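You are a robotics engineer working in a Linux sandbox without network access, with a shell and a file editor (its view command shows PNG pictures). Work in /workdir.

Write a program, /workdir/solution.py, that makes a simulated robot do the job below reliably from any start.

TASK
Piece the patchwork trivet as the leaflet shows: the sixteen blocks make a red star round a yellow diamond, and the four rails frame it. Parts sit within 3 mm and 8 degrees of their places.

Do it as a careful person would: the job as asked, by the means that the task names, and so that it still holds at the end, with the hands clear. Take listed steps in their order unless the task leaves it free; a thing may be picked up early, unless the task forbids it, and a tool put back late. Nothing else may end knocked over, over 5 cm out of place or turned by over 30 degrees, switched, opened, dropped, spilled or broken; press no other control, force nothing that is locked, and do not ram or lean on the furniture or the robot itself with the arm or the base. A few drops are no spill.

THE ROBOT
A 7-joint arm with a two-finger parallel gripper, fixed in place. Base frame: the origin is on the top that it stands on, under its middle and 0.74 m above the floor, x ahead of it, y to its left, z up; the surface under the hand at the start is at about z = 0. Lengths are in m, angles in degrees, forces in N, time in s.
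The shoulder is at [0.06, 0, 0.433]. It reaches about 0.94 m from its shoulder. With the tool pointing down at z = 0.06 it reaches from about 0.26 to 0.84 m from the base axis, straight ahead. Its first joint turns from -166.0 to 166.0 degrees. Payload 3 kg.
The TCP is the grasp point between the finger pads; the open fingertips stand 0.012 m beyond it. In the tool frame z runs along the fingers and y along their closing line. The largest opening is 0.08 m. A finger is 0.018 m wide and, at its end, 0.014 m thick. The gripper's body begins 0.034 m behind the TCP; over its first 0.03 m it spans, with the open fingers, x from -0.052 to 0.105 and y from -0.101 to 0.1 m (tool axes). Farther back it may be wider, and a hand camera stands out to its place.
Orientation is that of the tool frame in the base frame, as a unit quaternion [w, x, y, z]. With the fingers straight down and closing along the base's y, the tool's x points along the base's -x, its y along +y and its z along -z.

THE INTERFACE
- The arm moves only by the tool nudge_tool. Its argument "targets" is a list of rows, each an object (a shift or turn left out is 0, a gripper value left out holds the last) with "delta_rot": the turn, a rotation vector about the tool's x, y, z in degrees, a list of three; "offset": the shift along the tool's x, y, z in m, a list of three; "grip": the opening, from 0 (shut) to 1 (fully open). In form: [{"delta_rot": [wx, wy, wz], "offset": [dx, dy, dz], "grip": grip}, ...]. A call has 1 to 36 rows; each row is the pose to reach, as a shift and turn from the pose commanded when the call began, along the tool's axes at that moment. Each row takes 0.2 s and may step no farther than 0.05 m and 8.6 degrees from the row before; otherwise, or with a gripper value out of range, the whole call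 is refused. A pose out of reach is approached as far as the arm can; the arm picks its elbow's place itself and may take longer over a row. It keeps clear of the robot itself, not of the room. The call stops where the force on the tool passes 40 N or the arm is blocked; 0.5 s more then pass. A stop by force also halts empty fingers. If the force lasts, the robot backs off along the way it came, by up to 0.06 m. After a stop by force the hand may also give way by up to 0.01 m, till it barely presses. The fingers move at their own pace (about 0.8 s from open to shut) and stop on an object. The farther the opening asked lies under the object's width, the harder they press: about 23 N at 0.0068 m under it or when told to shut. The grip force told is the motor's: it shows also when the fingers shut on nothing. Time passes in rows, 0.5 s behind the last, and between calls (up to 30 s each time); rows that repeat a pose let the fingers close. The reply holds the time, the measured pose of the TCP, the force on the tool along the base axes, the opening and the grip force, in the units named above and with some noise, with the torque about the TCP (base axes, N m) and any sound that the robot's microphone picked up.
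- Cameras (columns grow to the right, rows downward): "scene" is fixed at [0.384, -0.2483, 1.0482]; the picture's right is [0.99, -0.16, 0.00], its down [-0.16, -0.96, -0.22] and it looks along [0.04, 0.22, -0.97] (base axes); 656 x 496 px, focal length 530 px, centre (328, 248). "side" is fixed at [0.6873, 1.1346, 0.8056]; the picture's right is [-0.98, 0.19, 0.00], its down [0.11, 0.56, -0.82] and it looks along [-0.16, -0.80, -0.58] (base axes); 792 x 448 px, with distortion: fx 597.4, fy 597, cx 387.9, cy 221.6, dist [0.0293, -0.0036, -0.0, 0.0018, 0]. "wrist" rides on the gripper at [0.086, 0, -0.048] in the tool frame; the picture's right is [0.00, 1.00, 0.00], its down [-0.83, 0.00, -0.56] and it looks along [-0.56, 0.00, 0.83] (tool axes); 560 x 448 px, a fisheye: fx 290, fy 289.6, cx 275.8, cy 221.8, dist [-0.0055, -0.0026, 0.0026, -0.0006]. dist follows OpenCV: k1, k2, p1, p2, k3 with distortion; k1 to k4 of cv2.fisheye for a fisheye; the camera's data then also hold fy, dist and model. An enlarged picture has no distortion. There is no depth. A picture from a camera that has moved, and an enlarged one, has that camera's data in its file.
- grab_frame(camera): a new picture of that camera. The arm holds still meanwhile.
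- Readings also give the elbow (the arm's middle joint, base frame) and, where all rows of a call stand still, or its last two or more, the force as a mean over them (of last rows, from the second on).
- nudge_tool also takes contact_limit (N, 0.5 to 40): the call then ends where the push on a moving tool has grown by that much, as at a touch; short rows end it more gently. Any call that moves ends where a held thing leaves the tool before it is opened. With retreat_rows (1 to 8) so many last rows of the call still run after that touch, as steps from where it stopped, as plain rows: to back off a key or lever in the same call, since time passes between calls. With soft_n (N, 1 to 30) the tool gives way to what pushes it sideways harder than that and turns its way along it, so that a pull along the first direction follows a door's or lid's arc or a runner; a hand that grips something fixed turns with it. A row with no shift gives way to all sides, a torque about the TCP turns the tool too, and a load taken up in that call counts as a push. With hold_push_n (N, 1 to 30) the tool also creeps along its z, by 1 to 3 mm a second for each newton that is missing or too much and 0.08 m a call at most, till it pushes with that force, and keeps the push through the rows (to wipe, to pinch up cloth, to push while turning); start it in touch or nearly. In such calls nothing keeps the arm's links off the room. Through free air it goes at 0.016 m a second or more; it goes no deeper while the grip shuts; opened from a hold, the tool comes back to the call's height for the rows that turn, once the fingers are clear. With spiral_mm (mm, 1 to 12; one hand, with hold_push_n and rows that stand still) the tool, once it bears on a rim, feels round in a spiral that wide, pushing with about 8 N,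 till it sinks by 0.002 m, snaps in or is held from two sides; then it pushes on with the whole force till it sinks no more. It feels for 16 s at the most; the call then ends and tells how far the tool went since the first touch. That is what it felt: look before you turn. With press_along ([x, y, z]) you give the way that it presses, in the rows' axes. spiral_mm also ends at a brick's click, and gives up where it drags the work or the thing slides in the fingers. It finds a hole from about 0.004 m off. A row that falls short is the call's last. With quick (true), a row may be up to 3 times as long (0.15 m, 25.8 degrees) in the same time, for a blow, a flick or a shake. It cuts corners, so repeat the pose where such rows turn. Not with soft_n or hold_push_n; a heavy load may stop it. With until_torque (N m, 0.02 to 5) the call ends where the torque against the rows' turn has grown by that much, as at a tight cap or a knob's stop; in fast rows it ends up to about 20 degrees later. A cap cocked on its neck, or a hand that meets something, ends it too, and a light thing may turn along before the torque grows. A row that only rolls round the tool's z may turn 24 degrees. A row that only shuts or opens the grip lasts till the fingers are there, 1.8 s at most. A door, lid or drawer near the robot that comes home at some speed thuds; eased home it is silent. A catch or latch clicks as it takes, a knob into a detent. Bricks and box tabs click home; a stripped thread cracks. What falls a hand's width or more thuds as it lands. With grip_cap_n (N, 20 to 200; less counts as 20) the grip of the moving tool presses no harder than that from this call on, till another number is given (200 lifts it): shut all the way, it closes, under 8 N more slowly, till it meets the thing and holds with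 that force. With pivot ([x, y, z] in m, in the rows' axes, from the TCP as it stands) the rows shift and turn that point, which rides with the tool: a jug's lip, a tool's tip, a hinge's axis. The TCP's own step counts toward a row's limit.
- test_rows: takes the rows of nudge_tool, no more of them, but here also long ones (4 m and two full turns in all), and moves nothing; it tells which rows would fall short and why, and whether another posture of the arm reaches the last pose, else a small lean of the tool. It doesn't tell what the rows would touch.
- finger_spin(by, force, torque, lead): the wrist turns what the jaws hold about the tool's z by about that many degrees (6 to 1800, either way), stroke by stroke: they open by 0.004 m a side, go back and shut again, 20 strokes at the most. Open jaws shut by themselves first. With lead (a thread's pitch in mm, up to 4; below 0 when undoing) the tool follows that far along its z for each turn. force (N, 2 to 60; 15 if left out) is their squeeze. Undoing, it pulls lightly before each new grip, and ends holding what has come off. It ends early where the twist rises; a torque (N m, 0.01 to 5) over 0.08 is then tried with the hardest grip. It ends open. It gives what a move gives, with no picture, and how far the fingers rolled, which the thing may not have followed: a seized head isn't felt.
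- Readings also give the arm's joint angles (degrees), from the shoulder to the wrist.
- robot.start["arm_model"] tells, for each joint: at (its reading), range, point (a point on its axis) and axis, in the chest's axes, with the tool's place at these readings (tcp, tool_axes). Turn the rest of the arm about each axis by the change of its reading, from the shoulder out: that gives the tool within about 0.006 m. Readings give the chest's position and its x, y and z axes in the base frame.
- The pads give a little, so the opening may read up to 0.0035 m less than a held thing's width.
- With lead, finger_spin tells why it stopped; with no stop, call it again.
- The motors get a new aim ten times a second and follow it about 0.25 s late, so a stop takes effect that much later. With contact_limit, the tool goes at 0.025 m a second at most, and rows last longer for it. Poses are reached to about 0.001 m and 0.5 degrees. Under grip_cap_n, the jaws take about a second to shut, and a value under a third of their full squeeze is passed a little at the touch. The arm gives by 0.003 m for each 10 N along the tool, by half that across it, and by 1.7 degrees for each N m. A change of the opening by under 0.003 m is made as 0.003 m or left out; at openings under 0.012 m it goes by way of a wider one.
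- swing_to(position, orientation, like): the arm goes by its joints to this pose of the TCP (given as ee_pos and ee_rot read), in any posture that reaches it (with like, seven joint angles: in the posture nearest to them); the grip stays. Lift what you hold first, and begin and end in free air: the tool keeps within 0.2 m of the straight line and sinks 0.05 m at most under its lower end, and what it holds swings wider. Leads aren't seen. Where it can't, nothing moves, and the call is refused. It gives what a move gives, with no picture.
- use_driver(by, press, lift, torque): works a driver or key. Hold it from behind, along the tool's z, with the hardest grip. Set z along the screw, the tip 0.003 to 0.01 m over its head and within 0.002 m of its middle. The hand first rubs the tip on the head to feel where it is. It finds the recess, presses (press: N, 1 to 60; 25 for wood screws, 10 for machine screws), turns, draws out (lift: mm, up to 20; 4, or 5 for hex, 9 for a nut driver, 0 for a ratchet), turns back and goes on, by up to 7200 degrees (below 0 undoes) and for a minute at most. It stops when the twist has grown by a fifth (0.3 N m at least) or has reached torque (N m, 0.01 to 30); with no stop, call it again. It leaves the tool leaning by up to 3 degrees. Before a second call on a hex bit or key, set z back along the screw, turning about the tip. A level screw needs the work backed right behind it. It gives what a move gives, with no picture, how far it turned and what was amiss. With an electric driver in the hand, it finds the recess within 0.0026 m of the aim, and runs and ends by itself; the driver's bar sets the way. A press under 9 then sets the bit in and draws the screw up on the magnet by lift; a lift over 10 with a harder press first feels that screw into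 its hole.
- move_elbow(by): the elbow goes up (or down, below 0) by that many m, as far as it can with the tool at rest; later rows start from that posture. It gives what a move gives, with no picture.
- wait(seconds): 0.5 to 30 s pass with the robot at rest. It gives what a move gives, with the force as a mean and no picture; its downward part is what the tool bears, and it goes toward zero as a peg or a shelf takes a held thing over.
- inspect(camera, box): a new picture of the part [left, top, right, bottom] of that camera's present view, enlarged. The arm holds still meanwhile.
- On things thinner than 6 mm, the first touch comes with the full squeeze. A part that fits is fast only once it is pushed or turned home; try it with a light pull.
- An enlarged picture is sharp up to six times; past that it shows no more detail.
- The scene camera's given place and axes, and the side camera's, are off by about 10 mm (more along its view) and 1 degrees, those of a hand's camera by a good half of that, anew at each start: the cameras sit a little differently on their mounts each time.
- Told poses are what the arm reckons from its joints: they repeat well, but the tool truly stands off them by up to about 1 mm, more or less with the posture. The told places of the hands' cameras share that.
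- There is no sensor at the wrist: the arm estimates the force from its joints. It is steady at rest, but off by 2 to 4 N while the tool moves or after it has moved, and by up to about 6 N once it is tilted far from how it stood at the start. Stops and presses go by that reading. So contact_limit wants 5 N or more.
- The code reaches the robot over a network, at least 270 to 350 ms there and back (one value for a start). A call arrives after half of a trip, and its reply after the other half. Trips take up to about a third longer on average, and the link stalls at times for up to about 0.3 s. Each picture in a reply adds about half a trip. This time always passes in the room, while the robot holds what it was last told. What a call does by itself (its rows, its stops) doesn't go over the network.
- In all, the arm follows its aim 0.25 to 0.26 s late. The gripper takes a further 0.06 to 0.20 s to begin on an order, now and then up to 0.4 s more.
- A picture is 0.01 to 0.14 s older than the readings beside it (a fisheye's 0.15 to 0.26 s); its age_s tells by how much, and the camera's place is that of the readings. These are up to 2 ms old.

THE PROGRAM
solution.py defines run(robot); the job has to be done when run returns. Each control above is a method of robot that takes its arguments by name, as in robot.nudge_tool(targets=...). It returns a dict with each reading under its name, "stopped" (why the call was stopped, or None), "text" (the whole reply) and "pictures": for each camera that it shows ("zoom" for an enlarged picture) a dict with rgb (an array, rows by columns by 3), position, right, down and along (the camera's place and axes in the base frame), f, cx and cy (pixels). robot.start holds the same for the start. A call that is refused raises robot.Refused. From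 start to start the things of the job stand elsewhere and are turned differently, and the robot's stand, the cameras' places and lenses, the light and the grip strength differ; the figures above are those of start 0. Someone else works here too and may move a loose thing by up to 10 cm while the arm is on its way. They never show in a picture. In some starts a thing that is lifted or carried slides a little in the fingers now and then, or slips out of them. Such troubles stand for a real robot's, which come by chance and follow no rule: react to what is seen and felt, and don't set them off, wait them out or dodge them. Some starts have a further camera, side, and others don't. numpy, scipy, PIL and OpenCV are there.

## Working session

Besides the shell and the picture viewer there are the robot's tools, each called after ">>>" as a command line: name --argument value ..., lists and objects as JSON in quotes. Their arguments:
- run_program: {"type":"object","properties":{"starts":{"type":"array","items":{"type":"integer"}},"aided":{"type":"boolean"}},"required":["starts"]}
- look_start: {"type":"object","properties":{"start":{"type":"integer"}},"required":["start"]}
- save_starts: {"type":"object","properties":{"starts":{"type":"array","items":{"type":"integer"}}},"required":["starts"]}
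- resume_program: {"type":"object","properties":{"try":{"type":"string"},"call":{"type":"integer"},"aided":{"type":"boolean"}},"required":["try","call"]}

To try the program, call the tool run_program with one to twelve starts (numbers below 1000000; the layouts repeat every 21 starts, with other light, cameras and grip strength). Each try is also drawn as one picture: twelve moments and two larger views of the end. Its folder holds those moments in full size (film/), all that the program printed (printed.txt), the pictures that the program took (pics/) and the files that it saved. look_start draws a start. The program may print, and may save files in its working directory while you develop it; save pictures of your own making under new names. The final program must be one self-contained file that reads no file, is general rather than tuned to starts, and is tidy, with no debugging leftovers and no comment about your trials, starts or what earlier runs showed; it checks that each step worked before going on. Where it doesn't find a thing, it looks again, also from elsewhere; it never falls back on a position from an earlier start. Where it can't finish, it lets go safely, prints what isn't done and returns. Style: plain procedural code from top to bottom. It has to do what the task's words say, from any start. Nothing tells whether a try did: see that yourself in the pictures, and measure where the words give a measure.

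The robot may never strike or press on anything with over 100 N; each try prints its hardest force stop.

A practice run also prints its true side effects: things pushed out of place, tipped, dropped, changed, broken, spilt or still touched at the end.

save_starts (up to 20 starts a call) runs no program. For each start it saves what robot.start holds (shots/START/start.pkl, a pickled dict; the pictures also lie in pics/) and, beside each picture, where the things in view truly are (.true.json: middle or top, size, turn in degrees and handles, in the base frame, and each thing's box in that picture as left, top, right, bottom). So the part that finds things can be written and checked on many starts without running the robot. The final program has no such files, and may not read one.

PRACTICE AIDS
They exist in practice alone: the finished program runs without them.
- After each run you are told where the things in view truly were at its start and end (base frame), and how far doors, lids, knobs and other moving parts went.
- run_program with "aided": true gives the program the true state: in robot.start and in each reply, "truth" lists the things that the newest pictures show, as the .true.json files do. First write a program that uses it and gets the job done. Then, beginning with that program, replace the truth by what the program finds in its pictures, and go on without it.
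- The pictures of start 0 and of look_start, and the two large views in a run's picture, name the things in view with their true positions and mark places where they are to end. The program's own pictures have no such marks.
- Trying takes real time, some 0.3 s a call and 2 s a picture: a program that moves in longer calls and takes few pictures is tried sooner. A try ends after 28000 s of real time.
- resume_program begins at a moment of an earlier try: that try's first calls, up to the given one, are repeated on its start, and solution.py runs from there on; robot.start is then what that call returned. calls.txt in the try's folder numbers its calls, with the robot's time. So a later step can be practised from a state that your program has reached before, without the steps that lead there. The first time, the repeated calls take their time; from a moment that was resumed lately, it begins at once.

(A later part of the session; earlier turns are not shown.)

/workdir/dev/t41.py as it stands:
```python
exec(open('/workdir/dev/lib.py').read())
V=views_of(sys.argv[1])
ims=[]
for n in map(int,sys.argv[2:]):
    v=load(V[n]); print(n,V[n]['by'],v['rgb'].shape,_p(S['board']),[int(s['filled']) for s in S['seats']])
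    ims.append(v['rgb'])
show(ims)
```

>>> run_program --starts '[135,109,110,112,113,117,118,120]'

```text
start 135: the program ran to its end; ended at 986 s after 592 calls; force stops 0; side effects: none; picture: runs/028_start135/film.png
truly, at the start (base frame, m): trivet backboard middle [0.457, -0.024, 0.013], turned -136.0 degrees; cream quilt block middle [0.741, 0.249, 0.015], turned 134.0 degrees; red and cream quilt block middle [0.575, 0.295, 0.015], turned 135.0 degrees; red and cream quilt block middle [0.703, 0.328, 0.015], turned 137.0 degrees; cream quilt block middle [0.567, 0.182, 0.015], turned -132.0 degrees; red and cream quilt block middle [0.719, 0.131, 0.015], turned 0.0 degrees; blue and yellow quilt block middle [0.283, -0.102, 0.015], turned -42.0 degrees; blue and yellow quilt block middle [0.823, 0.184, 0.015], turned -55.0 degrees; red and cream quilt block middle [0.628, 0.242, 0.015], turned 46.0 degrees; red and cream quilt block middle [0.681, 0.189, 0.015], turned 42.0 degrees; blue and yellow quilt block middle [0.336, -0.155, 0.015], turned 45.0 degrees; blue and yellow quilt block middle [0.23, -0.049, 0.015], turned -43.0 degrees; red and cream quilt block middle [0.674, 0.076, 0.015], turned 136.0 degrees; cream quilt block middle [0.389, -0.208, 0.015], turned 135.0 degrees; red and cream quilt block middle [0.621, 0.129, 0.015], turned -137.0 degrees; red and cream quilt block middle [0.523, 0.221, 0.015], turned -131.0 degrees
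truly, at the end (base frame, m): trivet backboard middle [0.439, 0.014, 0.013], turned -135.0 degrees; cream quilt block middle [0.341, 0.014, 0.018], turned 135.0 degrees; red and cream quilt block middle [0.406, 0.079, 0.018], turned 135.0 degrees; red and cream quilt block middle [0.374, 0.047, 0.018], turned 44.0 degrees; cream quilt block middle [0.439, -0.084, 0.018], turned 135.0 degrees; red and cream quilt block middle [0.503, 0.047, 0.018], turned 46.0 degrees; blue and yellow quilt block middle [0.439, 0.047, 0.018], turned -135.0 degrees; blue and yellow quilt block middle [0.407, 0.014, 0.018], turned -44.0 degrees; red and cream quilt block middle [0.374, -0.019, 0.018], turned -135.0 degrees; red and cream quilt block middle [0.471, 0.079, 0.018], turned -45.0 degrees; blue and yellow quilt block middle [0.471, 0.014, 0.018], turned 135.0 degrees; blue and yellow quilt block middle [0.439, -0.018, 0.018], turned 44.0 degrees; red and cream quilt block middle [0.406, -0.052, 0.018], turned 135.0 degrees; cream quilt block middle [0.536, 0.014, 0.018], turned 135.0 degrees; red and cream quilt block middle [0.504, -0.018, 0.018], turned -135.0 degrees; red and cream quilt block middle [0.472, -0.051, 0.018], turned -45.0 degrees
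The trivet is pieced.

start 109: the program ran to its end; ended at 993 s after 610 calls; force stops 0; side effects: none; picture: runs/028_start109/film.png
truly, at the start (base frame, m): trivet backboard middle [0.536, 0.048, 0.013], turned -132.0 degrees; cream quilt block middle [0.811, 0.32, 0.015], turned 134.0 degrees; red and cream quilt block middle [0.644, 0.398, 0.015], turned -137.0 degrees; red and cream quilt block middle [0.752, 0.39, 0.015], turned 43.0 degrees; cream quilt block middle [0.6, 0.224, 0.015], turned -176.0 degrees; red and cream quilt block middle [0.787, 0.193, 0.015], turned 76.0 degrees; blue and yellow quilt block middle [0.34, -0.028, 0.015], turned -40.0 degrees; blue and yellow quilt block middle [0.872, 0.225, 0.015], turned -131.0 degrees; red and cream quilt block middle [0.698, 0.313, 0.015], turned 46.0 degrees; red and cream quilt block middle [0.751, 0.26, 0.015], turned 42.0 degrees; blue and yellow quilt block middle [0.394, -0.08, 0.015], turned 47.0 degrees; blue and yellow quilt block middle [0.297, 0.048, 0.015], turned -126.0 degrees; red and cream quilt block middle [0.739, 0.129, 0.015], turned -167.0 degrees; cream quilt block middle [0.449, -0.131, 0.015], turned 137.0 degrees; red and cream quilt block middle [0.691, 0.2, 0.015], turned -137.0 degrees; red and cream quilt block middle [0.705, 0.426, 0.015], turned -47.0 degrees
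truly, at the end (base frame, m): trivet backboard middle [0.521, 0.084, 0.013], turned -128.0 degrees; cream quilt block middle [0.424, 0.073, 0.018], turned 142.0 degrees; red and cream quilt block middle [0.461, 0.044, 0.018], turned -128.0 degrees; red and cream quilt block middle [0.453, 0.109, 0.018], turned 52.0 degrees; cream quilt block middle [0.618, 0.095, 0.018], turned 142.0 degrees; red and cream quilt block middle [0.561, 0.023, 0.018], turned -39.0 degrees; blue and yellow quilt block middle [0.525, 0.052, 0.018], turned 52.0 degrees; blue and yellow quilt block middle [0.489, 0.081, 0.018], turned -38.0 degrees; red and cream quilt block middle [0.546, 0.153, 0.018], turned -38.0 degrees; red and cream quilt block middle [0.497, 0.016, 0.018], turned 142.0 degrees; blue and yellow quilt block middle [0.554, 0.087, 0.018], turned 142.0 degrees; blue and yellow quilt block middle [0.518, 0.117, 0.018], turned -129.0 degrees; red and cream quilt block middle [0.582, 0.124, 0.018], turned 50.0 degrees; cream quilt block middle [0.533, -0.013, 0.018], turned 141.0 degrees; red and cream quilt block middle [0.59, 0.059, 0.018], turned -128.0 degrees; red and cream quilt block middle [0.482, 0.146, 0.018], turned 142.0 degrees
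The trivet is pieced.

start 110: the program ran to its end; ended at 1988 s after 1244 calls; force stops 2, the hardest at 125 N; side effects: none; picture: runs/028_start110/film.png
truly, at the start (base frame, m): trivet backboard middle [0.263, 0.216, 0.013], turned -173.0 degrees; cream quilt block middle [0.347, 0.6, 0.015], turned 179.0 degrees; red and cream quilt block middle [0.031, 0.431, 0.007], turned 50.0 degrees; red and cream quilt block middle [0.272, 0.6, 0.015], turned -180.0 degrees; cream quilt block middle [0.272, 0.43, 0.015], turned -87.0 degrees; red and cream quilt block middle [0.422, 0.515, 0.015], turned 1.0 degrees; blue and yellow quilt block middle [0.264, 0.01, 0.015], turned 6.0 degrees; blue and yellow quilt block middle [0.431, 0.63, 0.015], turned 96.0 degrees; red and cream quilt block middle [0.276, 0.541, 0.015], turned 92.0 degrees; red and cream quilt block middle [0.347, 0.515, 0.015], turned 87.0 degrees; blue and yellow quilt block middle [0.339, 0.014, 0.015], turned 93.0 degrees; blue and yellow quilt block middle [0.199, 0.005, 0.015], turned 0.0 degrees; red and cream quilt block middle [0.422, 0.43, 0.015], turned -179.0 degrees; cream quilt block middle [0.414, 0.017, 0.015], turned -177.0 degrees; red and cream quilt block middle [0.337, 0.393, 0.015], turned 5.0 degrees; red and cream quilt block middle [0.152, 0.62, 0.013], turned -103.0 degrees
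truly, at the end (base frame, m): trivet backboard middle [0.289, 0.231, 0.013], turned -177.0 degrees; cream quilt block middle [0.225, 0.158, 0.018], turned -87.0 degrees; red and cream quilt block middle [0.316, 0.164, 0.018], turned -176.0 degrees; red and cream quilt block middle [0.271, 0.161, 0.018], turned -87.0 degrees; cream quilt block middle [0.354, 0.304, 0.018], turned -177.0 degrees; red and cream quilt block middle [0.219, 0.25, 0.018], turned -176.0 degrees; blue and yellow quilt block middle [0.267, 0.207, 0.018], turned 3.0 degrees; blue and yellow quilt block middle [0.266, 0.253, 0.018], turned -87.0 degrees; red and cream quilt block middle [0.263, 0.299, 0.018], turned 3.0 degrees; red and cream quilt block middle [0.309, 0.302, 0.018], turned 94.0 degrees; blue and yellow quilt block middle [0.311, 0.255, 0.018], turned -177.0 degrees; blue and yellow quilt block middle [0.313, 0.209, 0.018], turned 93.0 degrees; red and cream quilt block middle [0.359, 0.212, 0.018], turned 4.0 degrees; cream quilt block middle [0.362, 0.166, 0.018], turned -177.0 degrees; red and cream quilt block middle [0.357, 0.259, 0.018], turned -87.0 degrees; red and cream quilt block middle [0.222, 0.205, 0.018], turned 93.0 degrees
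Trouble with a red part: the held thing left the tool; the commanded pose is now the measured one
Trouble with a blue part: the held thing left the tool; the commanded pose is now the measured one
Trouble with a blue part: stopped in row 5: the held thing left the tool; the commanded pose is now the measured one
Trouble with a cream part: the held thing left the tool; the commanded pose is now the measured one
Trouble with a rail part: no such part can be reached
Trouble with a rail part: no such part can be reached
Trouble with a rail part: no such part can be reached
Trouble with a rail part: no such part can be reached
Trouble with a rail part: no such part can be reached
Trouble with a rail part: no such part can be reached
Trouble with a rail part: no such part can be reached
Trouble with a rail part: no such part can be reached
Trouble with a rail part: no such part can be reached
Trouble with a rail part: no such part can be reached
Trouble with a rail part: no such part can be reached
Trouble with a rail part: no such part can be reached
Trouble with a rail part: no such part can be reached
The trivet is pieced.

start 112: the program ran to its end; ended at 947 s after 578 calls; force stops 0; side effects: none; picture: runs/028_start112/film.png
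truly, at the start (base frame, m): trivet backboard middle [0.416, -0.055, 0.013], turned -133.0 degrees; cream quilt block middle [0.708, 0.208, 0.015], turned 133.0 degrees; red and cream quilt block middle [0.527, 0.306, 0.013], turned 140.0 degrees; red and cream quilt block middle [0.656, 0.262, 0.015], turned 135.0 degrees; cream quilt block middle [0.535, 0.143, 0.015], turned -133.0 degrees; red and cream quilt block middle [0.599, 0.106, 0.015], turned -53.0 degrees; blue and yellow quilt block middle [0.226, -0.121, 0.015], turned -39.0 degrees; blue and yellow quilt block middle [0.77, 0.145, 0.015], turned 163.0 degrees; red and cream quilt block middle [0.593, 0.225, 0.015], turned -36.0 degrees; red and cream quilt block middle [0.632, 0.165, 0.015], turned -132.0 degrees; blue and yellow quilt block middle [0.282, -0.171, 0.015], turned 49.0 degrees; blue and yellow quilt block middle [0.174, -0.041, 0.015], turned 42.0 degrees; red and cream quilt block middle [0.613, 0.014, 0.015], turned 122.0 degrees; cream quilt block middle [0.338, -0.22, 0.015], turned 138.0 degrees; red and cream quilt block middle [0.554, 0.058, 0.015], turned -58.0 degrees; red and cream quilt block middle [0.49, 0.395, 0.007], turned 133.0 degrees
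truly, at the end (base frame, m): trivet backboard middle [0.38, 0.012, 0.013], turned -134.0 degrees; cream quilt block middle [0.283, 0.011, 0.018], turned -43.0 degrees; red and cream quilt block middle [0.315, -0.022, 0.018], turned -135.0 degrees; red and cream quilt block middle [0.346, 0.077, 0.018], turned 136.0 degrees; cream quilt block middle [0.381, -0.085, 0.018], turned -135.0 degrees; red and cream quilt block middle [0.444, 0.045, 0.018], turned 46.0 degrees; blue and yellow quilt block middle [0.348, 0.011, 0.018], turned -44.0 degrees; blue and yellow quilt block middle [0.38, 0.044, 0.018], turned -135.0 degrees; red and cream quilt block middle [0.411, 0.077, 0.018], turned -44.0 degrees; red and cream quilt block middle [0.349, -0.054, 0.018], turned 136.0 degrees; blue and yellow quilt block middle [0.413, 0.013, 0.018], turned 135.0 degrees; blue and yellow quilt block middle [0.38, -0.02, 0.018], turned 45.0 degrees; red and cream quilt block middle [0.446, -0.02, 0.018], turned -134.0 degrees; cream quilt block middle [0.379, 0.11, 0.018], turned -134.0 degrees; red and cream quilt block middle [0.414, -0.053, 0.018], turned -44.0 degrees; red and cream quilt block middle [0.315, 0.044, 0.018], turned 46.0 degrees
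The trivet is pieced.

start 113: the program ran to its end; ended at 2610 s after 1793 calls; force stops 0; side effects: none; picture: runs/028_start113/film.png
truly, at the start (base frame, m): trivet backboard middle [0.501, 0.016, 0.013], turned 144.0 degrees; cream quilt block middle [0.776, 0.284, 0.015], turned 134.0 degrees; red and cream quilt block middle [0.415, 0.394, 0.007], turned 74.0 degrees; red and cream quilt block middle [0.723, 0.337, 0.015], turned 135.0 degrees; cream quilt block middle [0.569, 0.212, 0.015], turned 20.0 degrees; red and cream quilt block middle [0.769, 0.171, 0.015], turned -44.0 degrees; blue and yellow quilt block middle [0.304, -0.082, 0.015], turned -43.0 degrees; blue and yellow quilt block middle [0.854, 0.247, 0.015], turned -55.0 degrees; red and cream quilt block middle [0.648, 0.313, 0.015], turned -77.0 degrees; red and cream quilt block middle [0.716, 0.224, 0.015], turned 42.0 degrees; blue and yellow quilt block middle [0.356, -0.136, 0.015], turned 44.0 degrees; blue and yellow quilt block middle [0.252, -0.028, 0.015], turned -43.0 degrees; red and cream quilt block middle [0.709, 0.111, 0.015], turned 136.0 degrees; cream quilt block middle [0.435, -0.195, 0.015], turned -129.0 degrees; red and cream quilt block middle [0.656, 0.164, 0.015], turned -137.0 degrees; red and cream quilt block middle [0.608, 0.38, 0.015], turned -60.0 degrees
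truly, at the end (base frame, m): trivet backboard middle [0.481, 0.03, 0.013], turned 149.0 degrees; cream quilt block middle [0.457, 0.125, 0.018], turned -119.0 degrees; red and cream quilt block middle [0.434, 0.085, 0.018], turned 151.0 degrees; red and cream quilt block middle [0.411, 0.046, 0.018], turned 60.0 degrees; cream quilt block middle [0.577, 0.054, 0.018], turned 59.0 degrees; red and cream quilt block middle [0.466, -0.041, 0.018], turned 149.0 degrees; blue and yellow quilt block middle [0.474, 0.061, 0.018], turned -121.0 degrees; blue and yellow quilt block middle [0.45, 0.022, 0.018], turned -31.0 degrees; red and cream quilt block middle [0.497, 0.1, 0.018], turned -31.0 degrees; red and cream quilt block middle [0.537, 0.077, 0.018], turned 59.0 degrees; blue and yellow quilt block middle [0.513, 0.038, 0.018], turned 149.0 degrees; blue and yellow quilt block middle [0.49, -0.002, 0.018], turned 59.0 degrees; red and cream quilt block middle [0.529, -0.025, 0.018], turned -31.0 degrees; cream quilt block middle [0.505, -0.065, 0.018], turned -120.0 degrees; red and cream quilt block middle [0.553, 0.014, 0.018], turned -121.0 degrees; red and cream quilt block middle [0.427, -0.017, 0.018], turned -121.0 degrees
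Trouble with a rail part: no such part can be reached
Trouble with a rail part: no such part can be reached
Trouble with a rail part: no such part can be reached
Trouble with a rail part: no such part can be reached
Trouble with a rail part: no such part can be reached
Trouble with a rail part: no such part can be reached
Trouble with a rail part: no such part can be reached
Trouble with a rail part: no such part can be reached
Trouble with a rail part: no such part can be reached
Trouble with a rail part: no such part can be reached
Trouble with a rail part: no such part can be reached
Trouble with a rail part: no such part can be reached
Trouble with a rail part: no such part can be reached
Trouble with a rail part: no such part can be reached
Trouble with a rail part: no such part can be reached
Trouble with a rail part: no such part can be reached
Trouble with a rail part: no such part can be reached
Trouble with a rail part: no such part can be reached
Trouble with a rail part: no such part can be reached
Trouble with a rail part: no such part can be reached
Trouble with a rail part: no such part can be reached
Trouble with a rail part: no such part can be reached
Trouble with a rail part: no such part can be reached
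Trouble with a rail part: no such part can be reached
Trouble with a rail part: no such part can be reached
Trouble with a rail part: no such part can be reached
Trouble with a rail part: no such part can be reached
Trouble with a rail part: no such part can be reached
Trouble with a rail part: no such part can be reached
Trouble with a rail part: no such part can be reached
Trouble with a rail part: no such part can be reached
Trouble with a rail part: no such part can be reached
Trouble with a rail part: no such part can be reached
Trouble with a rail part: no such part can be reached
Trouble with a rail part: no such part can be reached
Trouble with a rail part: no such part can be reached
Not done: no part at seats 19 (rail), 20 (rail)

start 117: the program ran to its end; ended at 1530 s after 1036 calls; force stops 0; side effects: none; picture: runs/028_start117/film.png
truly, at the start (base frame, m): trivet backboard middle [0.456, 0.006, 0.013], turned 128.0 degrees; cream quilt block middle [0.741, 0.249, 0.015], turned 134.0 degrees; red and cream quilt block middle [0.546, 0.347, 0.011], turned 133.0 degrees; red and cream quilt block middle [0.688, 0.302, 0.015], turned 135.0 degrees; cream quilt block middle [0.567, 0.182, 0.015], turned -132.0 degrees; red and cream quilt block middle [0.752, 0.13, 0.015], turned -142.0 degrees; blue and yellow quilt block middle [0.27, -0.095, 0.015], turned -45.0 degrees; blue and yellow quilt block middle [0.828, 0.193, 0.015], turned -73.0 degrees; red and cream quilt block middle [0.628, 0.242, 0.015], turned 46.0 degrees; red and cream quilt block middle [0.681, 0.189, 0.015], turned 42.0 degrees; blue and yellow quilt block middle [0.32, -0.151, 0.015], turned 42.0 degrees; blue and yellow quilt block middle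 [0.23, -0.029, 0.015], turned -152.0 degrees; red and cream quilt block middle [0.674, 0.076, 0.015], turned 136.0 degrees; cream quilt block middle [0.381, -0.183, 0.015], turned 57.0 degrees; red and cream quilt block middle [0.621, 0.129, 0.015], turned -137.0 degrees; red and cream quilt block middle [0.444, 0.401, 0.007], turned 148.0 degrees
truly, at the end (base frame, m): trivet backboard middle [0.456, 0.006, 0.013], turned 128.0 degrees; cream quilt block middle [0.359, 0.018, 0.018], turned 128.0 degrees; red and cream quilt block middle [0.496, 0.067, 0.018], turned -52.0 degrees; red and cream quilt block middle [0.432, 0.075, 0.018], turned 128.0 degrees; cream quilt block middle [0.444, -0.091, 0.018], turned -142.0 degrees; red and cream quilt block middle [0.387, -0.018, 0.018], turned -142.0 degrees; blue and yellow quilt block middle [0.452, -0.026, 0.018], turned 38.0 degrees; blue and yellow quilt block middle [0.459, 0.038, 0.018], turned -142.0 degrees; red and cream quilt block middle [0.416, -0.054, 0.018], turned 129.0 degrees; red and cream quilt block middle [0.524, 0.03, 0.018], turned 36.0 degrees; blue and yellow quilt block middle [0.488, 0.001, 0.018], turned 128.0 degrees; blue and yellow quilt block middle [0.23, -0.029, 0.015], turned -152.0 degrees; red and cream quilt block middle [0.48, -0.062, 0.018], turned -51.0 degrees; cream quilt block middle [0.553, -0.007, 0.018], turned 128.0 degrees; red and cream quilt block middle [0.517, -0.034, 0.018], turned -142.0 degrees; red and cream quilt block middle [0.396, 0.046, 0.018], turned 38.0 degrees
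Trouble with a blue part: no such part can be reached
Trouble with a blue part: no such part can be reached
Trouble with a blue part: no such part can be reached
Trouble with a blue part: no such part can be reached
Trouble with a blue part: no such part can be reached
Trouble with a blue part: no such part can be reached
Trouble with a blue part: no such part can be reached
Trouble with a blue part: no such part can be reached
Trouble with a blue part: no such part can be reached
Trouble with a blue part: no such part can be reached
Trouble with a blue part: no such part can be reached
Trouble with a blue part: no such part can be reached
Trouble with a blue part: no such part can be reached
Trouble with a blue part: no such part can be reached
Trouble with a blue part: no such part can be reached
Trouble with a blue part: no such part can be reached
Trouble with a blue part: no such part can be reached
Trouble with a blue part: no such part can be reached
Not done: no part at seats 11 (blue), 17 (rail), 18 (rail), 19 (rail), 20 (rail)

start 118: the program ran to its end; ended at 947 s after 584 calls; force stops 0; side effects: none; picture: runs/028_start118/film.png
truly, at the start (base frame, m): trivet backboard middle [0.496, 0.012, 0.013], turned -128.0 degrees; cream quilt block middle [0.764, 0.272, 0.015], turned 89.0 degrees; red and cream quilt block middle [0.41, 0.368, 0.007], turned 51.0 degrees; red and cream quilt block middle [0.72, 0.329, 0.015], turned 137.0 degrees; cream quilt block middle [0.577, 0.191, 0.015], turned 163.0 degrees; red and cream quilt block middle [0.755, 0.156, 0.015], turned 159.0 degrees; blue and yellow quilt block middle [0.296, -0.063, 0.015], turned -40.0 degrees; blue and yellow quilt block middle [0.829, 0.225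, 0.015], turned 134.0 degrees; red and cream quilt block middle [0.656, 0.301, 0.015], turned 52.0 degrees; red and cream quilt block middle [0.716, 0.215, 0.015], turned 44.0 degrees; blue and yellow quilt block middle [0.351, -0.114, 0.015], turned 47.0 degrees; blue and yellow quilt block middle [0.242, -0.011, 0.015], turned -41.0 degrees; red and cream quilt block middle [0.712, 0.102, 0.015], turned 137.0 degrees; cream quilt block middle [0.405, -0.166, 0.015], turned 137.0 degrees; red and cream quilt block middle [0.622, 0.131, 0.015], turned 128.0 degrees; red and cream quilt block middle [0.55, 0.421, 0.007], turned 132.0 degrees
truly, at the end (base frame, m): trivet backboard middle [0.484, 0.044, 0.013], turned -128.0 degrees; cream quilt block middle [0.387, 0.031, 0.018], turned 52.0 degrees; red and cream quilt block middle [0.507, 0.113, 0.018], turned -37.0 degrees; red and cream quilt block middle [0.415, 0.068, 0.018], turned 53.0 degrees; cream quilt block middle [0.581, 0.057, 0.018], turned -127.0 degrees; red and cream quilt block middle [0.525, -0.016, 0.018], turned -37.0 degrees; blue and yellow quilt block middle [0.481, 0.076, 0.018], turned -127.0 degrees; blue and yellow quilt block middle [0.452, 0.041, 0.018], turned -37.0 degrees; red and cream quilt block middle [0.424, 0.003, 0.018], turned -127.0 degrees; red and cream quilt block middle [0.544, 0.084, 0.018], turned 53.0 degrees; blue and yellow quilt block middle [0.516, 0.049, 0.018], turned 143.0 degrees; blue and yellow quilt block middle [0.489, 0.012, 0.018], turned 52.0 degrees; red and cream quilt block middle [0.461, -0.025, 0.018], turned 143.0 degrees; cream quilt block middle [0.497, -0.053, 0.018], turned 143.0 degrees; red and cream quilt block middle [0.553, 0.02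, 0.018], turned -128.0 degrees; red and cream quilt block middle [0.444, 0.104, 0.018], turned 143.0 degrees
The trivet is pieced.

start 120: the program ran to its end; ended at 953 s after 566 calls; force stops 0; side effects: none; picture: runs/028_start120/film.png
truly, at the start (base frame, m): trivet backboard middle [0.438, 0.014, 0.013], turned -135.0 degrees; cream quilt block middle [0.741, 0.249, 0.015], turned 134.0 degrees; red and cream quilt block middle [0.562, 0.416, 0.007], turned 5.0 degrees; red and cream quilt block middle [0.688, 0.302, 0.015], turned 135.0 degrees; cream quilt block middle [0.567, 0.182, 0.015], turned -132.0 degrees; red and cream quilt block middle [0.734, 0.136, 0.015], turned -44.0 degrees; blue and yellow quilt block middle [0.283, -0.089, 0.015], turned -46.0 degrees; blue and yellow quilt block middle [0.794, 0.196, 0.015], turned 133.0 degrees; red and cream quilt block middle [0.628, 0.242, 0.015], turned 46.0 degrees; red and cream quilt block middle [0.681, 0.189, 0.015], turned 42.0 degrees; blue and yellow quilt block middle [0.333, -0.145, 0.015], turned 41.0 degrees; blue and yellow quilt block middle [0.234, -0.033, 0.015], turned -46.0 degrees; red and cream quilt block middle [0.644, 0.029, 0.014], turned 119.0 degrees; cream quilt block middle [0.405, -0.205, 0.015], turned 64.0 degrees; red and cream quilt block middle [0.578, 0.095, 0.014], turned 30.0 degrees; red and cream quilt block middle [0.448, 0.243, 0.012], turned 152.0 degrees
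truly, at the end (base frame, m): trivet backboard middle [0.438, 0.014, 0.013], turned -135.0 degrees; cream quilt block middle [0.341, 0.014, 0.018], turned -45.0 degrees; red and cream quilt block middle [0.373, 0.047, 0.018], turned 45.0 degrees; red and cream quilt block middle [0.405, 0.079, 0.018], turned 136.0 degrees; cream quilt block middle [0.536, 0.014, 0.018], turned -135.0 degrees; red and cream quilt block middle [0.374, -0.019, 0.018], turned -135.0 degrees; blue and yellow quilt block middle [0.406, 0.014, 0.018], turned -44.0 degrees; blue and yellow quilt block middle [0.439, 0.046, 0.018], turned -135.0 degrees; red and cream quilt block middle [0.503, 0.047, 0.018], turned 45.0 degrees; red and cream quilt block middle [0.471, 0.079, 0.018], turned -45.0 degrees; blue and yellow quilt block middle [0.471, 0.014, 0.018], turned 135.0 degrees; blue and yellow quilt block middle [0.438, -0.018, 0.018], turned 46.0 degrees; red and cream quilt block middle [0.406, -0.051, 0.018], turned 135.0 degrees; cream quilt block middle [0.438, -0.084, 0.018], turned 45.0 degrees; red and cream quilt block middle [0.503, -0.018, 0.018], turned -135.0 degrees; red and cream quilt block middle [0.471, -0.051, 0.018], turned -45.0 degrees
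The trivet is pieced.
```

```bash
cd /workdir; cat dev/sum.sh; grep -n -B14 -A8 "STOPPED" runs/028_start110/out.txt | grep -v "^--$" | cut -c1-260 | head -150
```

```text
#!/bin/bash
# unusual events of a run
for d in /workdir/runs/$1*; do echo "## $d: $(grep -c '=====' $d/out.txt) fills, $(tail -1 $d/out.txt)"; 
awk '/=====/{h=$0; next} /MISS|raised|STOPPED|SOUND|False|search_|set_aside|make_room|slide|recover|find_board|failed|differs|Traceback|File|Error|check_trivet/{if(h!=""){print h; h=""} print}' $d/out.txt | cut -c1-${2:-170} | head -${3:-60}; done
30- 175|  177 look_at_part -> (True, 'v26', '(337.3 395.1 24.6 y-175.8 t0.8)', '0.14')
31- 184|  189 close_on -> (True, '(335.6 395.0 22.5 y-175.8 t0.0)')
32- 186|  191 pick -> (True, 0.0437, '(336.5 395.7 86.8 y4.2 t0.3)', '(-0.1 0.0 6.1 r[  -0.   -0. -180.])')
33- 188|  194 measure_grip (-0.1 0.0 6.1 r[  -0.   -0. -180.])
34- 189|  194 measure_grip -> (True, 'v27', '(1.3 0.1 6.1 r[  -0.5   -0.  -179.9])')
35- 191|  194 board_is_there -> (True, 'v28', '(262.1 217.9 11.5 y-83.2 t0.0)')
36- 194|  199 lower_onto_seat -> (True, '(328.2 250.6 37.8 y-83.1 t0.5)', '(0.3 -0.4 6.2 y0.1 t0.3)')
37- 199|  207 touch_down -> 25.4
38- 201|  208 let_go -> True
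39- 201|  208 fill ('=========', 2, 'red')
40- 201|  208 pick ('red', '(421.7 431.8 20.3 y0.6 t0.0)')
41- 204|  212 look_at_part -> (True, 'v29', '(421.5 431.4 22.9 y0.6 t0.0)', '0.14')
42- 213|  223 close_on -> (True, '(421.5 431.8 22.5 y0.6 t0.0)')
43- 215|  225 pick -> (True, 0.0437, '(421.2 431.3 84.3 y-89.2 t0.3)', '(0.1 0.0 6.8 r[ 0.  0. 90.])')
44: 216|  227 STOPPED the held thing left the tool; the commanded pose is now the measured one (411.2 388.0 79.6 y-122.3 t0.8) [-2.3, -0.5, 2.5]
45- 216|  227 swing raised RuntimeError('the held thing left the tool; the commanded pose is now the measured one')
46- 216|  227 travel failed the held thing left the tool; the commanded pose is now the measured one (333.4 203.1 68.3 y96.8 t0.0) [ 36.  30.   3. 159.  11.  -8. 111.]
47- 216|  227 lower_onto_seat raised RuntimeError('the held thing left the tool; the commanded pose is now the measured one')
48- 216|  227 recover (411.2 388.0 79.6 y-122.3 t0.8)
49- 217|  228 search_near (('red',), array([411.1, 388.2,  79.5]))
50- 227|  236 tumbled_block -> (411.3 397.6 19.3 y-117.9 t5.0)
51- 227|  236 search_near -> ('v32', ['red(412.0 397.3 22.0 y-27.5 t0.0)'])
52- 227|  236 pick ('red', '(412.0 397.3 22.0 y-27.5 t0.0)')
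121- 420|  477 close_on -> (True, '(275.0 542.4 22.4 y-88.2 t0.0)')
122- 422|  479 pick -> (True, 0.0437, '(274.8 542.3 83.3 y-88.2 t0.1)', '(0.2 0.0 6.6 r[ 0. -0.  0.])')
123- 426|  483 measure_grip (0.2 0.0 6.6 r[ 0. -0.  0.])
124- 427|  483 measure_grip -> (True, 'v52', '(0.4 0.0 9.6 r[ 0.1 -0.4 -0.2])')
125- 428|  483 board_is_there -> (True, 'v53', '(261.9 217.7 11.5 y-83.1 t0.0)')
126- 431|  487 lower_onto_seat -> (True, '(230.9 284.1 37.9 y-173.1 t0.5)', '(0.1 -0.6 2.9 y-0.2 t0.2)')
127- 438|  495 touch_down -> 25.6
128- 439|  496 let_go -> True
129- 439|  496 fill ('=========', 9, 'blue')
130- 440|  496 pick ('blue', '(263.0 12.6 22.0 y-174.8 t0.0)')
131- 445|  503 look_at_part -> (True, 'v54', '(263.9 12.2 22.4 y-174.4 t0.0)', '0.15')
132- 452|  514 close_on -> (True, '(263.9 12.3 22.6 y-174.4 t0.0)')
133- 454|  516 pick -> (True, 0.0437, '(263.2 11.9 84.4 y95.4 t0.2)', '(-0.4 0.0 6.8 r[ 0.  0. 90.])')
134- 456|  518 swing raised Refused('it found no way there; nothing moved')
135: 462|  526 STOPPED the held thing left the tool; the commanded pose is now the measured one (236.8 236.9 93.8 y6.2 t0.4) [-1.5, -0.7, 1.0]
136- 462|  526 swing raised RuntimeError('the held thing left the tool; the commanded pose is now the measured one')
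137- 462|  526 travel failed the held thing left the tool; the commanded pose is now the measured one (236.7 237.8 68.3 y6.9 t0.0) [  53.   29.    0.  165.    0.  -15. -134.]
138- 462|  526 lower_onto_seat raised RuntimeError('the held thing left the tool; the commanded pose is now the measured one')
139- 462|  526 recover (236.8 236.9 93.8 y6.2 t0.4)
140- 463|  528 search_near (('blue',), array([236.8, 236.8,  93.7]))
141- 475|  537 tumbled_block -> (178.3 233.5 30.3 y78.2 t8.6)
142- 475|  537 search_near -> ('v57', ['blank(178.0 233.4 33.4 y79.0 t13.7)'])
143- 475|  537 find_board_again 
144- 482|  546 board_is_there -> (True, 'v59', '(262.4 217.9 11.5 y-83.3 t0.0)')
145- 482|  546 find_board_again -> (262.4 217.9 11.5 y-83.3 t0.0)
146- 482|  546 move_out ('blank', '(178.0 233.4 33.4 y79.0 t13.7)')
147- 482|  546 pick ('blank', '(178.0 233.4 33.4 y79.0 t13.7)')
148- 484|  548 look_at_part -> (True, 'v60', '(179.0 233.8 29.4 y77.6 t0.0)', '0.19')
149- 484|  548 pick -> (False, 0.0, '(206.5 298.7 79.8 y-106.2 t37.8)', None)
150- 484|  548 find_board_again 
151- 489|  553 board_is_there -> (True, 'v62', '(261.9 217.7 11.5 y-83.0 t0.0)')
152- 489|  553 find_board_again -> (261.9 217.7 11.5 y-83.0 t0.0)
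153- 489|  553 move_out ('blank', '(179.0 233.8 29.4 y77.6 t0.0)')
154- 491|  553 pick ('blank', '(179.0 233.8 29.4 y77.6 t0.0)')
155- 495|  558 look_at_part -> (True, 'v63', '(179.5 233.1 29.2 y77.7 t0.0)', '0.19')
156: 505|  570 STOPPED stopped in row 1: the force on the tool passed its limit at 125 N (the readings are from after the stop); the commanded pose is now the measured one (180.6 233.5 42.0 y-102.3 t29.5) [-1.1, -0.6, 1.7]
157- 506|  572 close_on -> (False, '(179.9 233.2 32.0 y77.7 t0.0)')
158- 508|  574 find_board_again 
159- 512|  578 board_is_there -> (True, 'v65', '(262.1 217.9 11.5 y-83.0 t0.0)')
160- 512|  578 find_board_again -> (262.1 217.9 11.5 y-83.0 t0.0)
161- 512|  578 search_near (('blank',), array([179.9, 233.2,  32. ]))
162- 525|  589 tumbled_block -> (158.0 236.4 24.4 y73.5 t2.6)
163- 525|  589 search_near -> ('v68', ['blank(157.2 237.7 22.0 y73.3 t0.0)'])
164- 525|  589 pick -> (False, 0.0565, '(237.7 334.1 261.1 y60.0 t0.2)', None)
174- 561|  635 search_near (('blank',), array([ 87.1, 392.6,  14.8]))
175- 571|  642 tumbled_block -> (87.0 392.6 14.2 y90.2 t1.2)
176- 571|  642 search_near -> ('v74', ['blank(87.1 393.0 14.0 y90.0 t0.0)'])
177- 571|  642 set_aside -> ('(90.5 390.9 208.8 y-30.1 t19.9)', 'blank', '(87.1 393.0 14.0 y90.0 t0.0)')
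178- 571|  642 move_out ('blue', '(430.1 631.4 22.2 y-84.3 t0.0)')
179- 572|  642 pick ('blue', '(430.1 631.4 22.2 y-84.3 t0.0)')
180- 578|  653 look_at_part -> (True, 'v75', '(429.5 631.6 22.5 y-84.6 t0.0)', '0.14')
181- 587|  664 close_on -> (True, '(429.5 631.5 22.6 y-84.6 t0.0)')
182- 589|  666 pick -> (True, 0.0442, '(429.1 631.4 80.8 y-84.7 t0.3)', '(0.6 0.0 2.7 r[0. 0. 0.])')
183- 589|  666 set_aside (429.1 631.4 80.8 y-84.7 t0.3)
184- 600|  679 set_aside -> ('(87.3 493.1 72.2 y-89.8 t0.1)', 'blue', '(87.1 492.2 14.4 y-89.8 t0.0)')
185- 600|  679 pick ('blue', '(87.1 492.2 14.4 y-89.8 t0.0)')
186- 604|  684 look_at_part -> (True, 'v76', '(85.5 492.5 16.4 y-89.4 t1.3)', '0.14')
187- 611|  695 close_on -> (True, '(87.0 492.5 14.5 y-89.4 t0.0)')
188: 612|  697 STOPPED stopped in row 5: the held thing left the tool; the commanded pose is now the measured one (86.6 491.8 66.2 y-179.4 t0.4) [-1.4, 0.2, 1.1]
189- 612|  697 pick raised RuntimeError('stopped in row 5: the held thing left the tool; the commanded pose is now the measured one')
190- 612|  697 fetch raised RuntimeError('stopped in row 5: the held thing left the tool; the commanded pose is now the measured one')
191- 612|  697 recover (86.6 491.8 66.2 y-179.4 t0.4)
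192- 613|  698 search_near (('blue',), array([ 86.6, 491.9,  66. ]))
193- 626|  706 tumbled_block -> (85.4 489.3 14.8 y2.7 t3.8)
194- 626|  706 search_near -> ('v79', ['blue(85.4 487.5 17.5 y-87.7 t9.9)', 'blank(86.9 394.3 18.7 y0.1 t0.0)'])
195- 626|  706 pick ('blue', '(85.4 487.5 17.5 y-87.7 t9.9)')
196- 631|  714 look_at_part -> (True, 'v80', '(85.1 489.1 15.4 y-87.7 t0.0)', '0.15')
247- 804|  925 board_is_there -> (True, 'v96', '(262.2 217.2 11.5 y-83.3 t0.0)')
248- 806|  929 lower_onto_seat -> (True, '(185.8 277.2 38.0 y-173.7 t0.6)', '(0.4 -0.6 5.9 y89.8 t0.2)')
249- 811|  936 touch_down -> 25.6
250- 813|  937 let_go -> True
251- 813|  937 fill ('=========', 13, 'red')
252- 813|  937 make_room [np.float64(5.2), np.float64(0.8), np.float64(0.9), np.float64(inf), np.float64(2.1)]
253- 818|  937 slide_board (array([32.5, 13. ,  0. ]), '(334.2 321.3 27.5 y-107.0 t0.0)')
254- 824|  947 board_is_there -> (True, 'v97', '(261.7 217.7 11.5 y-83.3 t0.0)')
255- 845|  958 find_board_again 
256- 849|  962 board_is_there -> (True, 'v99', '(288.9 232.5 11.5 y-86.8 t0.0)')
257- 849|  962 find_board_again -> (288.9 232.5 11.5 y-86.8 t0.0)
258- 849|  962 make_room -> (288.9 232.5 11.5 y-86.8 t0.0)
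259- 849|  962 pick ('red', '(422.7 517.5 19.8 y-179.8 t0.0)')
260- 853|  969 look_at_part -> (True, 'v100', '(420.5 516.9 23.7 y-179.3 t1.1)', '0.15')
261: 856|  974 STOPPED stopped in row 10: the force on the tool passed its limit at 40 N (the readings are from after the stop); the commanded pose is now the measured one (420.8 517.4 34.3 y-179.2 t0.1) [-0.6, -0.8, 2.3]
262- 860|  980 close_on -> (True, '(421.5 516.9 22.3 y-179.3 t0.0)')
263- 862|  982 pick -> (True, 0.044, '(420.0 516.8 84.7 y-179.5 t0.3)', '(-0.1 0.0 6.5 r[ 0. -0.  0.])')
264- 868|  989 measure_grip (-0.1 0.0 6.5 r[ 0. -0.  0.])
265- 869|  989 measure_grip -> (True, 'v101', '(0.4 0.1 6.5 r[0.2 0.3 0.1])')
266- 870|  989 board_is_there -> (True, 'v102', '(288.9 232.6 11.5 y-86.6 t0.0)')
267- 875|  996 lower_onto_seat -> (True, '(218.4 251.6 38.9 y3.2 t0.5)', '(0.2 0.0 6.9 y-0.0 t0.1)')
268- 884| 1004 touch_down -> 25.4
269- 887| 1006 let_go -> True
274- 902| 1028 pick -> (True, 0.0437, '(148.0 621.2 81.2 y166.0 t15.0)', '(-0.3 0.0 6.4 r[ -0.  -0. -90.])')
275- 908| 1035 measure_grip (-0.3 0.0 6.4 r[ -0.  -0. -90.])
276- 909| 1035 measure_grip -> (True, 'v104', '(0.7 0.1 6.4 r[ -0.   -0.6 -90.3])')
277- 910| 1035 board_is_there -> (True, 'v105', '(289.5 232.7 11.5 y-86.6 t0.0)')
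278- 912| 1040 lower_onto_seat -> (True, '(221.6 205.4 38.4 y3.8 t0.6)', '(0.3 0.3 6.6 y0.1 t0.1)')
279- 918| 1047 touch_down -> 25.3
280- 920| 1048 let_go -> True
281- 920| 1048 fill ('=========', 15, 'cream')
282- 920| 1048 make_room [np.float64(4.5), np.float64(1.4), np.float64(0.8), np.float64(3.4), np.float64(1.7)]
283- 924| 1048 make_room -> (289.5 232.7 11.5 y-86.6 t0.0)
284- 924| 1048 pick ('cream', '(347.4 602.9 21.1 y88.4 t0.0)')
285- 932| 1059 look_at_part -> (True, 'v106', '(346.8 601.9 22.1 y88.4 t0.0)', '0.14')
286- 939| 1070 close_on -> (True, '(346.7 601.5 22.4 y88.4 t0.0)')
287- 941| 1072 pick -> (True, 0.0437, '(346.3 592.7 84.4 y-91.7 t11.8)', '(-5.8 0.0 9.0 r[  18.8   -0.  -179. ])')
288: 942| 1074 STOPPED the held thing left the tool; the commanded pose is now the measured one (365.2 540.9 83.1 y-80.8 t9.9) [-2.5, 0.8, 1.4]
289- 942| 1074 swing raised RuntimeError('the held thing left the tool; the commanded pose is now the measured one')
290- 942| 1074 travel failed the held thing left the tool; the commanded pose is now the measured one (232.2 160.2 69.0 y3.4 t12.0) [  33.   36.   -8.  145. -137.  -14.  -20.]
291- 942| 1074 lower_onto_seat raised RuntimeError('the held thing left the tool; the commanded pose is now the measured one')
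292- 942| 1074 recover (365.2 540.9 83.1 y-80.8 t9.9)
293- 943| 1075 search_near (('cream',), array([364.5, 541.5,  83. ]))
294- 953| 1082 tumbled_block -> (365.9 561.7 25.3 y93.3 t11.4)
295- 953| 1082 search_near -> ('v109', ['cream(365.2 562.1 22.0 y3.5 t0.0)'])
296- 953| 1082 make_room [np.float64(4.5), np.float64(1.4), np.float64(0.8), np.float64(3.4), np.float64(1.7)]
```

View /workdir/runs/028_start110/film.png

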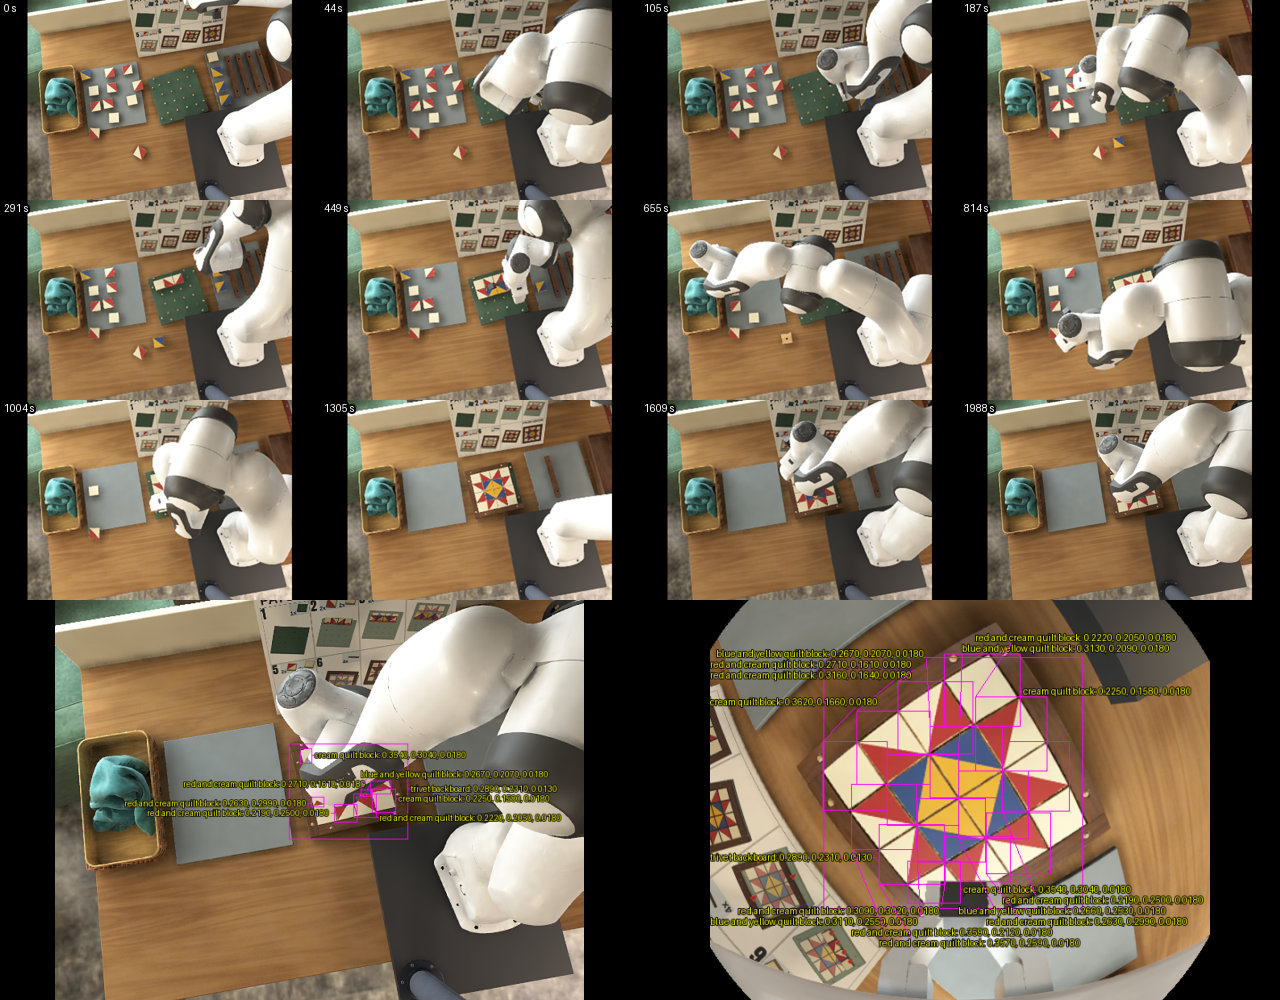

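```bash
cd /workdir; head -3 runs/028_start110/calls.txt | cut -c1-300; awk '$0 ~ /5(5[5-9]|6[0-9]|7[0-5])\.[0-9]+ s/' runs/028_start110/calls.txt | cut -c1-330 | head -30; echo; grep -n -E "97[0-9]\.[0-9]+ s" runs/028_start110/calls.txt | cut -c1-300 | head; python3 dev/t41.py 028_start110 55 57 60 63 65 66
```

```text
1 1.3 s nudge_tool
2 1.6 s grab_frame
3 4.6 s swing_to
344 558.1 s swing_to
345 558.4 s inspect
346 560.0 s test_rows
347 562.0 s nudge_tool
348 564.0 s nudge_tool
349 565.0 s nudge_tool
350 566.6 s nudge_tool
351 568.4 s nudge_tool
352 570.0 s nudge_tool
353 571.6 s nudge_tool
354 573.8 s nudge_tool
355 575.9 s swing_to
941 1555.3 s inspect
942 1557.2 s swing_to
943 1557.6 s inspect
944 1559.7 s swing_to
945 1560.0 s inspect
946 1562.1 s swing_to
947 1564.7 s swing_to
948 1565.0 s grab_frame
949 1567.2 s swing_to
950 1567.5 s grab_frame
951 1569.0 s swing_to
952 1569.3 s grab_frame
953 1570.9 s swing_to
954 1571.2 s grab_frame
955 1572.6 s swing_to
956 1572.9 s grab_frame
957 1574.7 s swing_to
958 1575.0 s grab_frame

581:581 971.3 s nudge_tool
582:582 974.0 s nudge_tool
583:583 975.0 s nudge_tool
584:584 976.5 s nudge_tool
585:585 978.1 s nudge_tool
1231:1231 1970.5 s nudge_tool
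1232:1232 1972.2 s nudge_tool
1233:1233 1973.2 s nudge_tool
1234:1234 1974.5 s nudge_tool
1235:1235 1975.9 s nudge_tool
55 view_from_above (560, 560, 3) (261.9 217.7 11.5 y-83.1 t0.0) [1, 1, 1, 1, 1, 1, 1, 1, 1, 0, 0, 0, 0, 0, 0, 0, 0, 0, 0, 0]
57 view_from_above (560, 560, 3) (261.9 217.7 11.5 y-83.1 t0.0) [1, 1, 1, 1, 1, 1, 1, 1, 1, 0, 0, 0, 0, 0, 0, 0, 0, 0, 0, 0]
60 look_at_part (560, 560, 3) (262.4 217.9 11.5 y-83.3 t0.0) [1, 1, 1, 1, 1, 1, 1, 1, 1, 0, 0, 0, 0, 0, 0, 0, 0, 0, 0, 0]
63 look_at_part (560, 560, 3) (261.9 217.7 11.5 y-83.0 t0.0) [1, 1, 1, 1, 1, 1, 1, 1, 1, 0, 0, 0, 0, 0, 0, 0, 0, 0, 0, 0]
65 view_from_above (560, 560, 3) (261.8 217.6 11.5 y-83.1 t0.0) [1, 1, 1, 1, 1, 1, 1, 1, 1, 0, 0, 0, 0, 0, 0, 0, 0, 0, 0, 0]
66 view_from_above (560, 560, 3) (262.1 217.9 11.5 y-83.0 t0.0) [1, 1, 1, 1, 1, 1, 1, 1, 1, 0, 0, 0, 0, 0, 0, 0, 0, 0, 0, 0]
```

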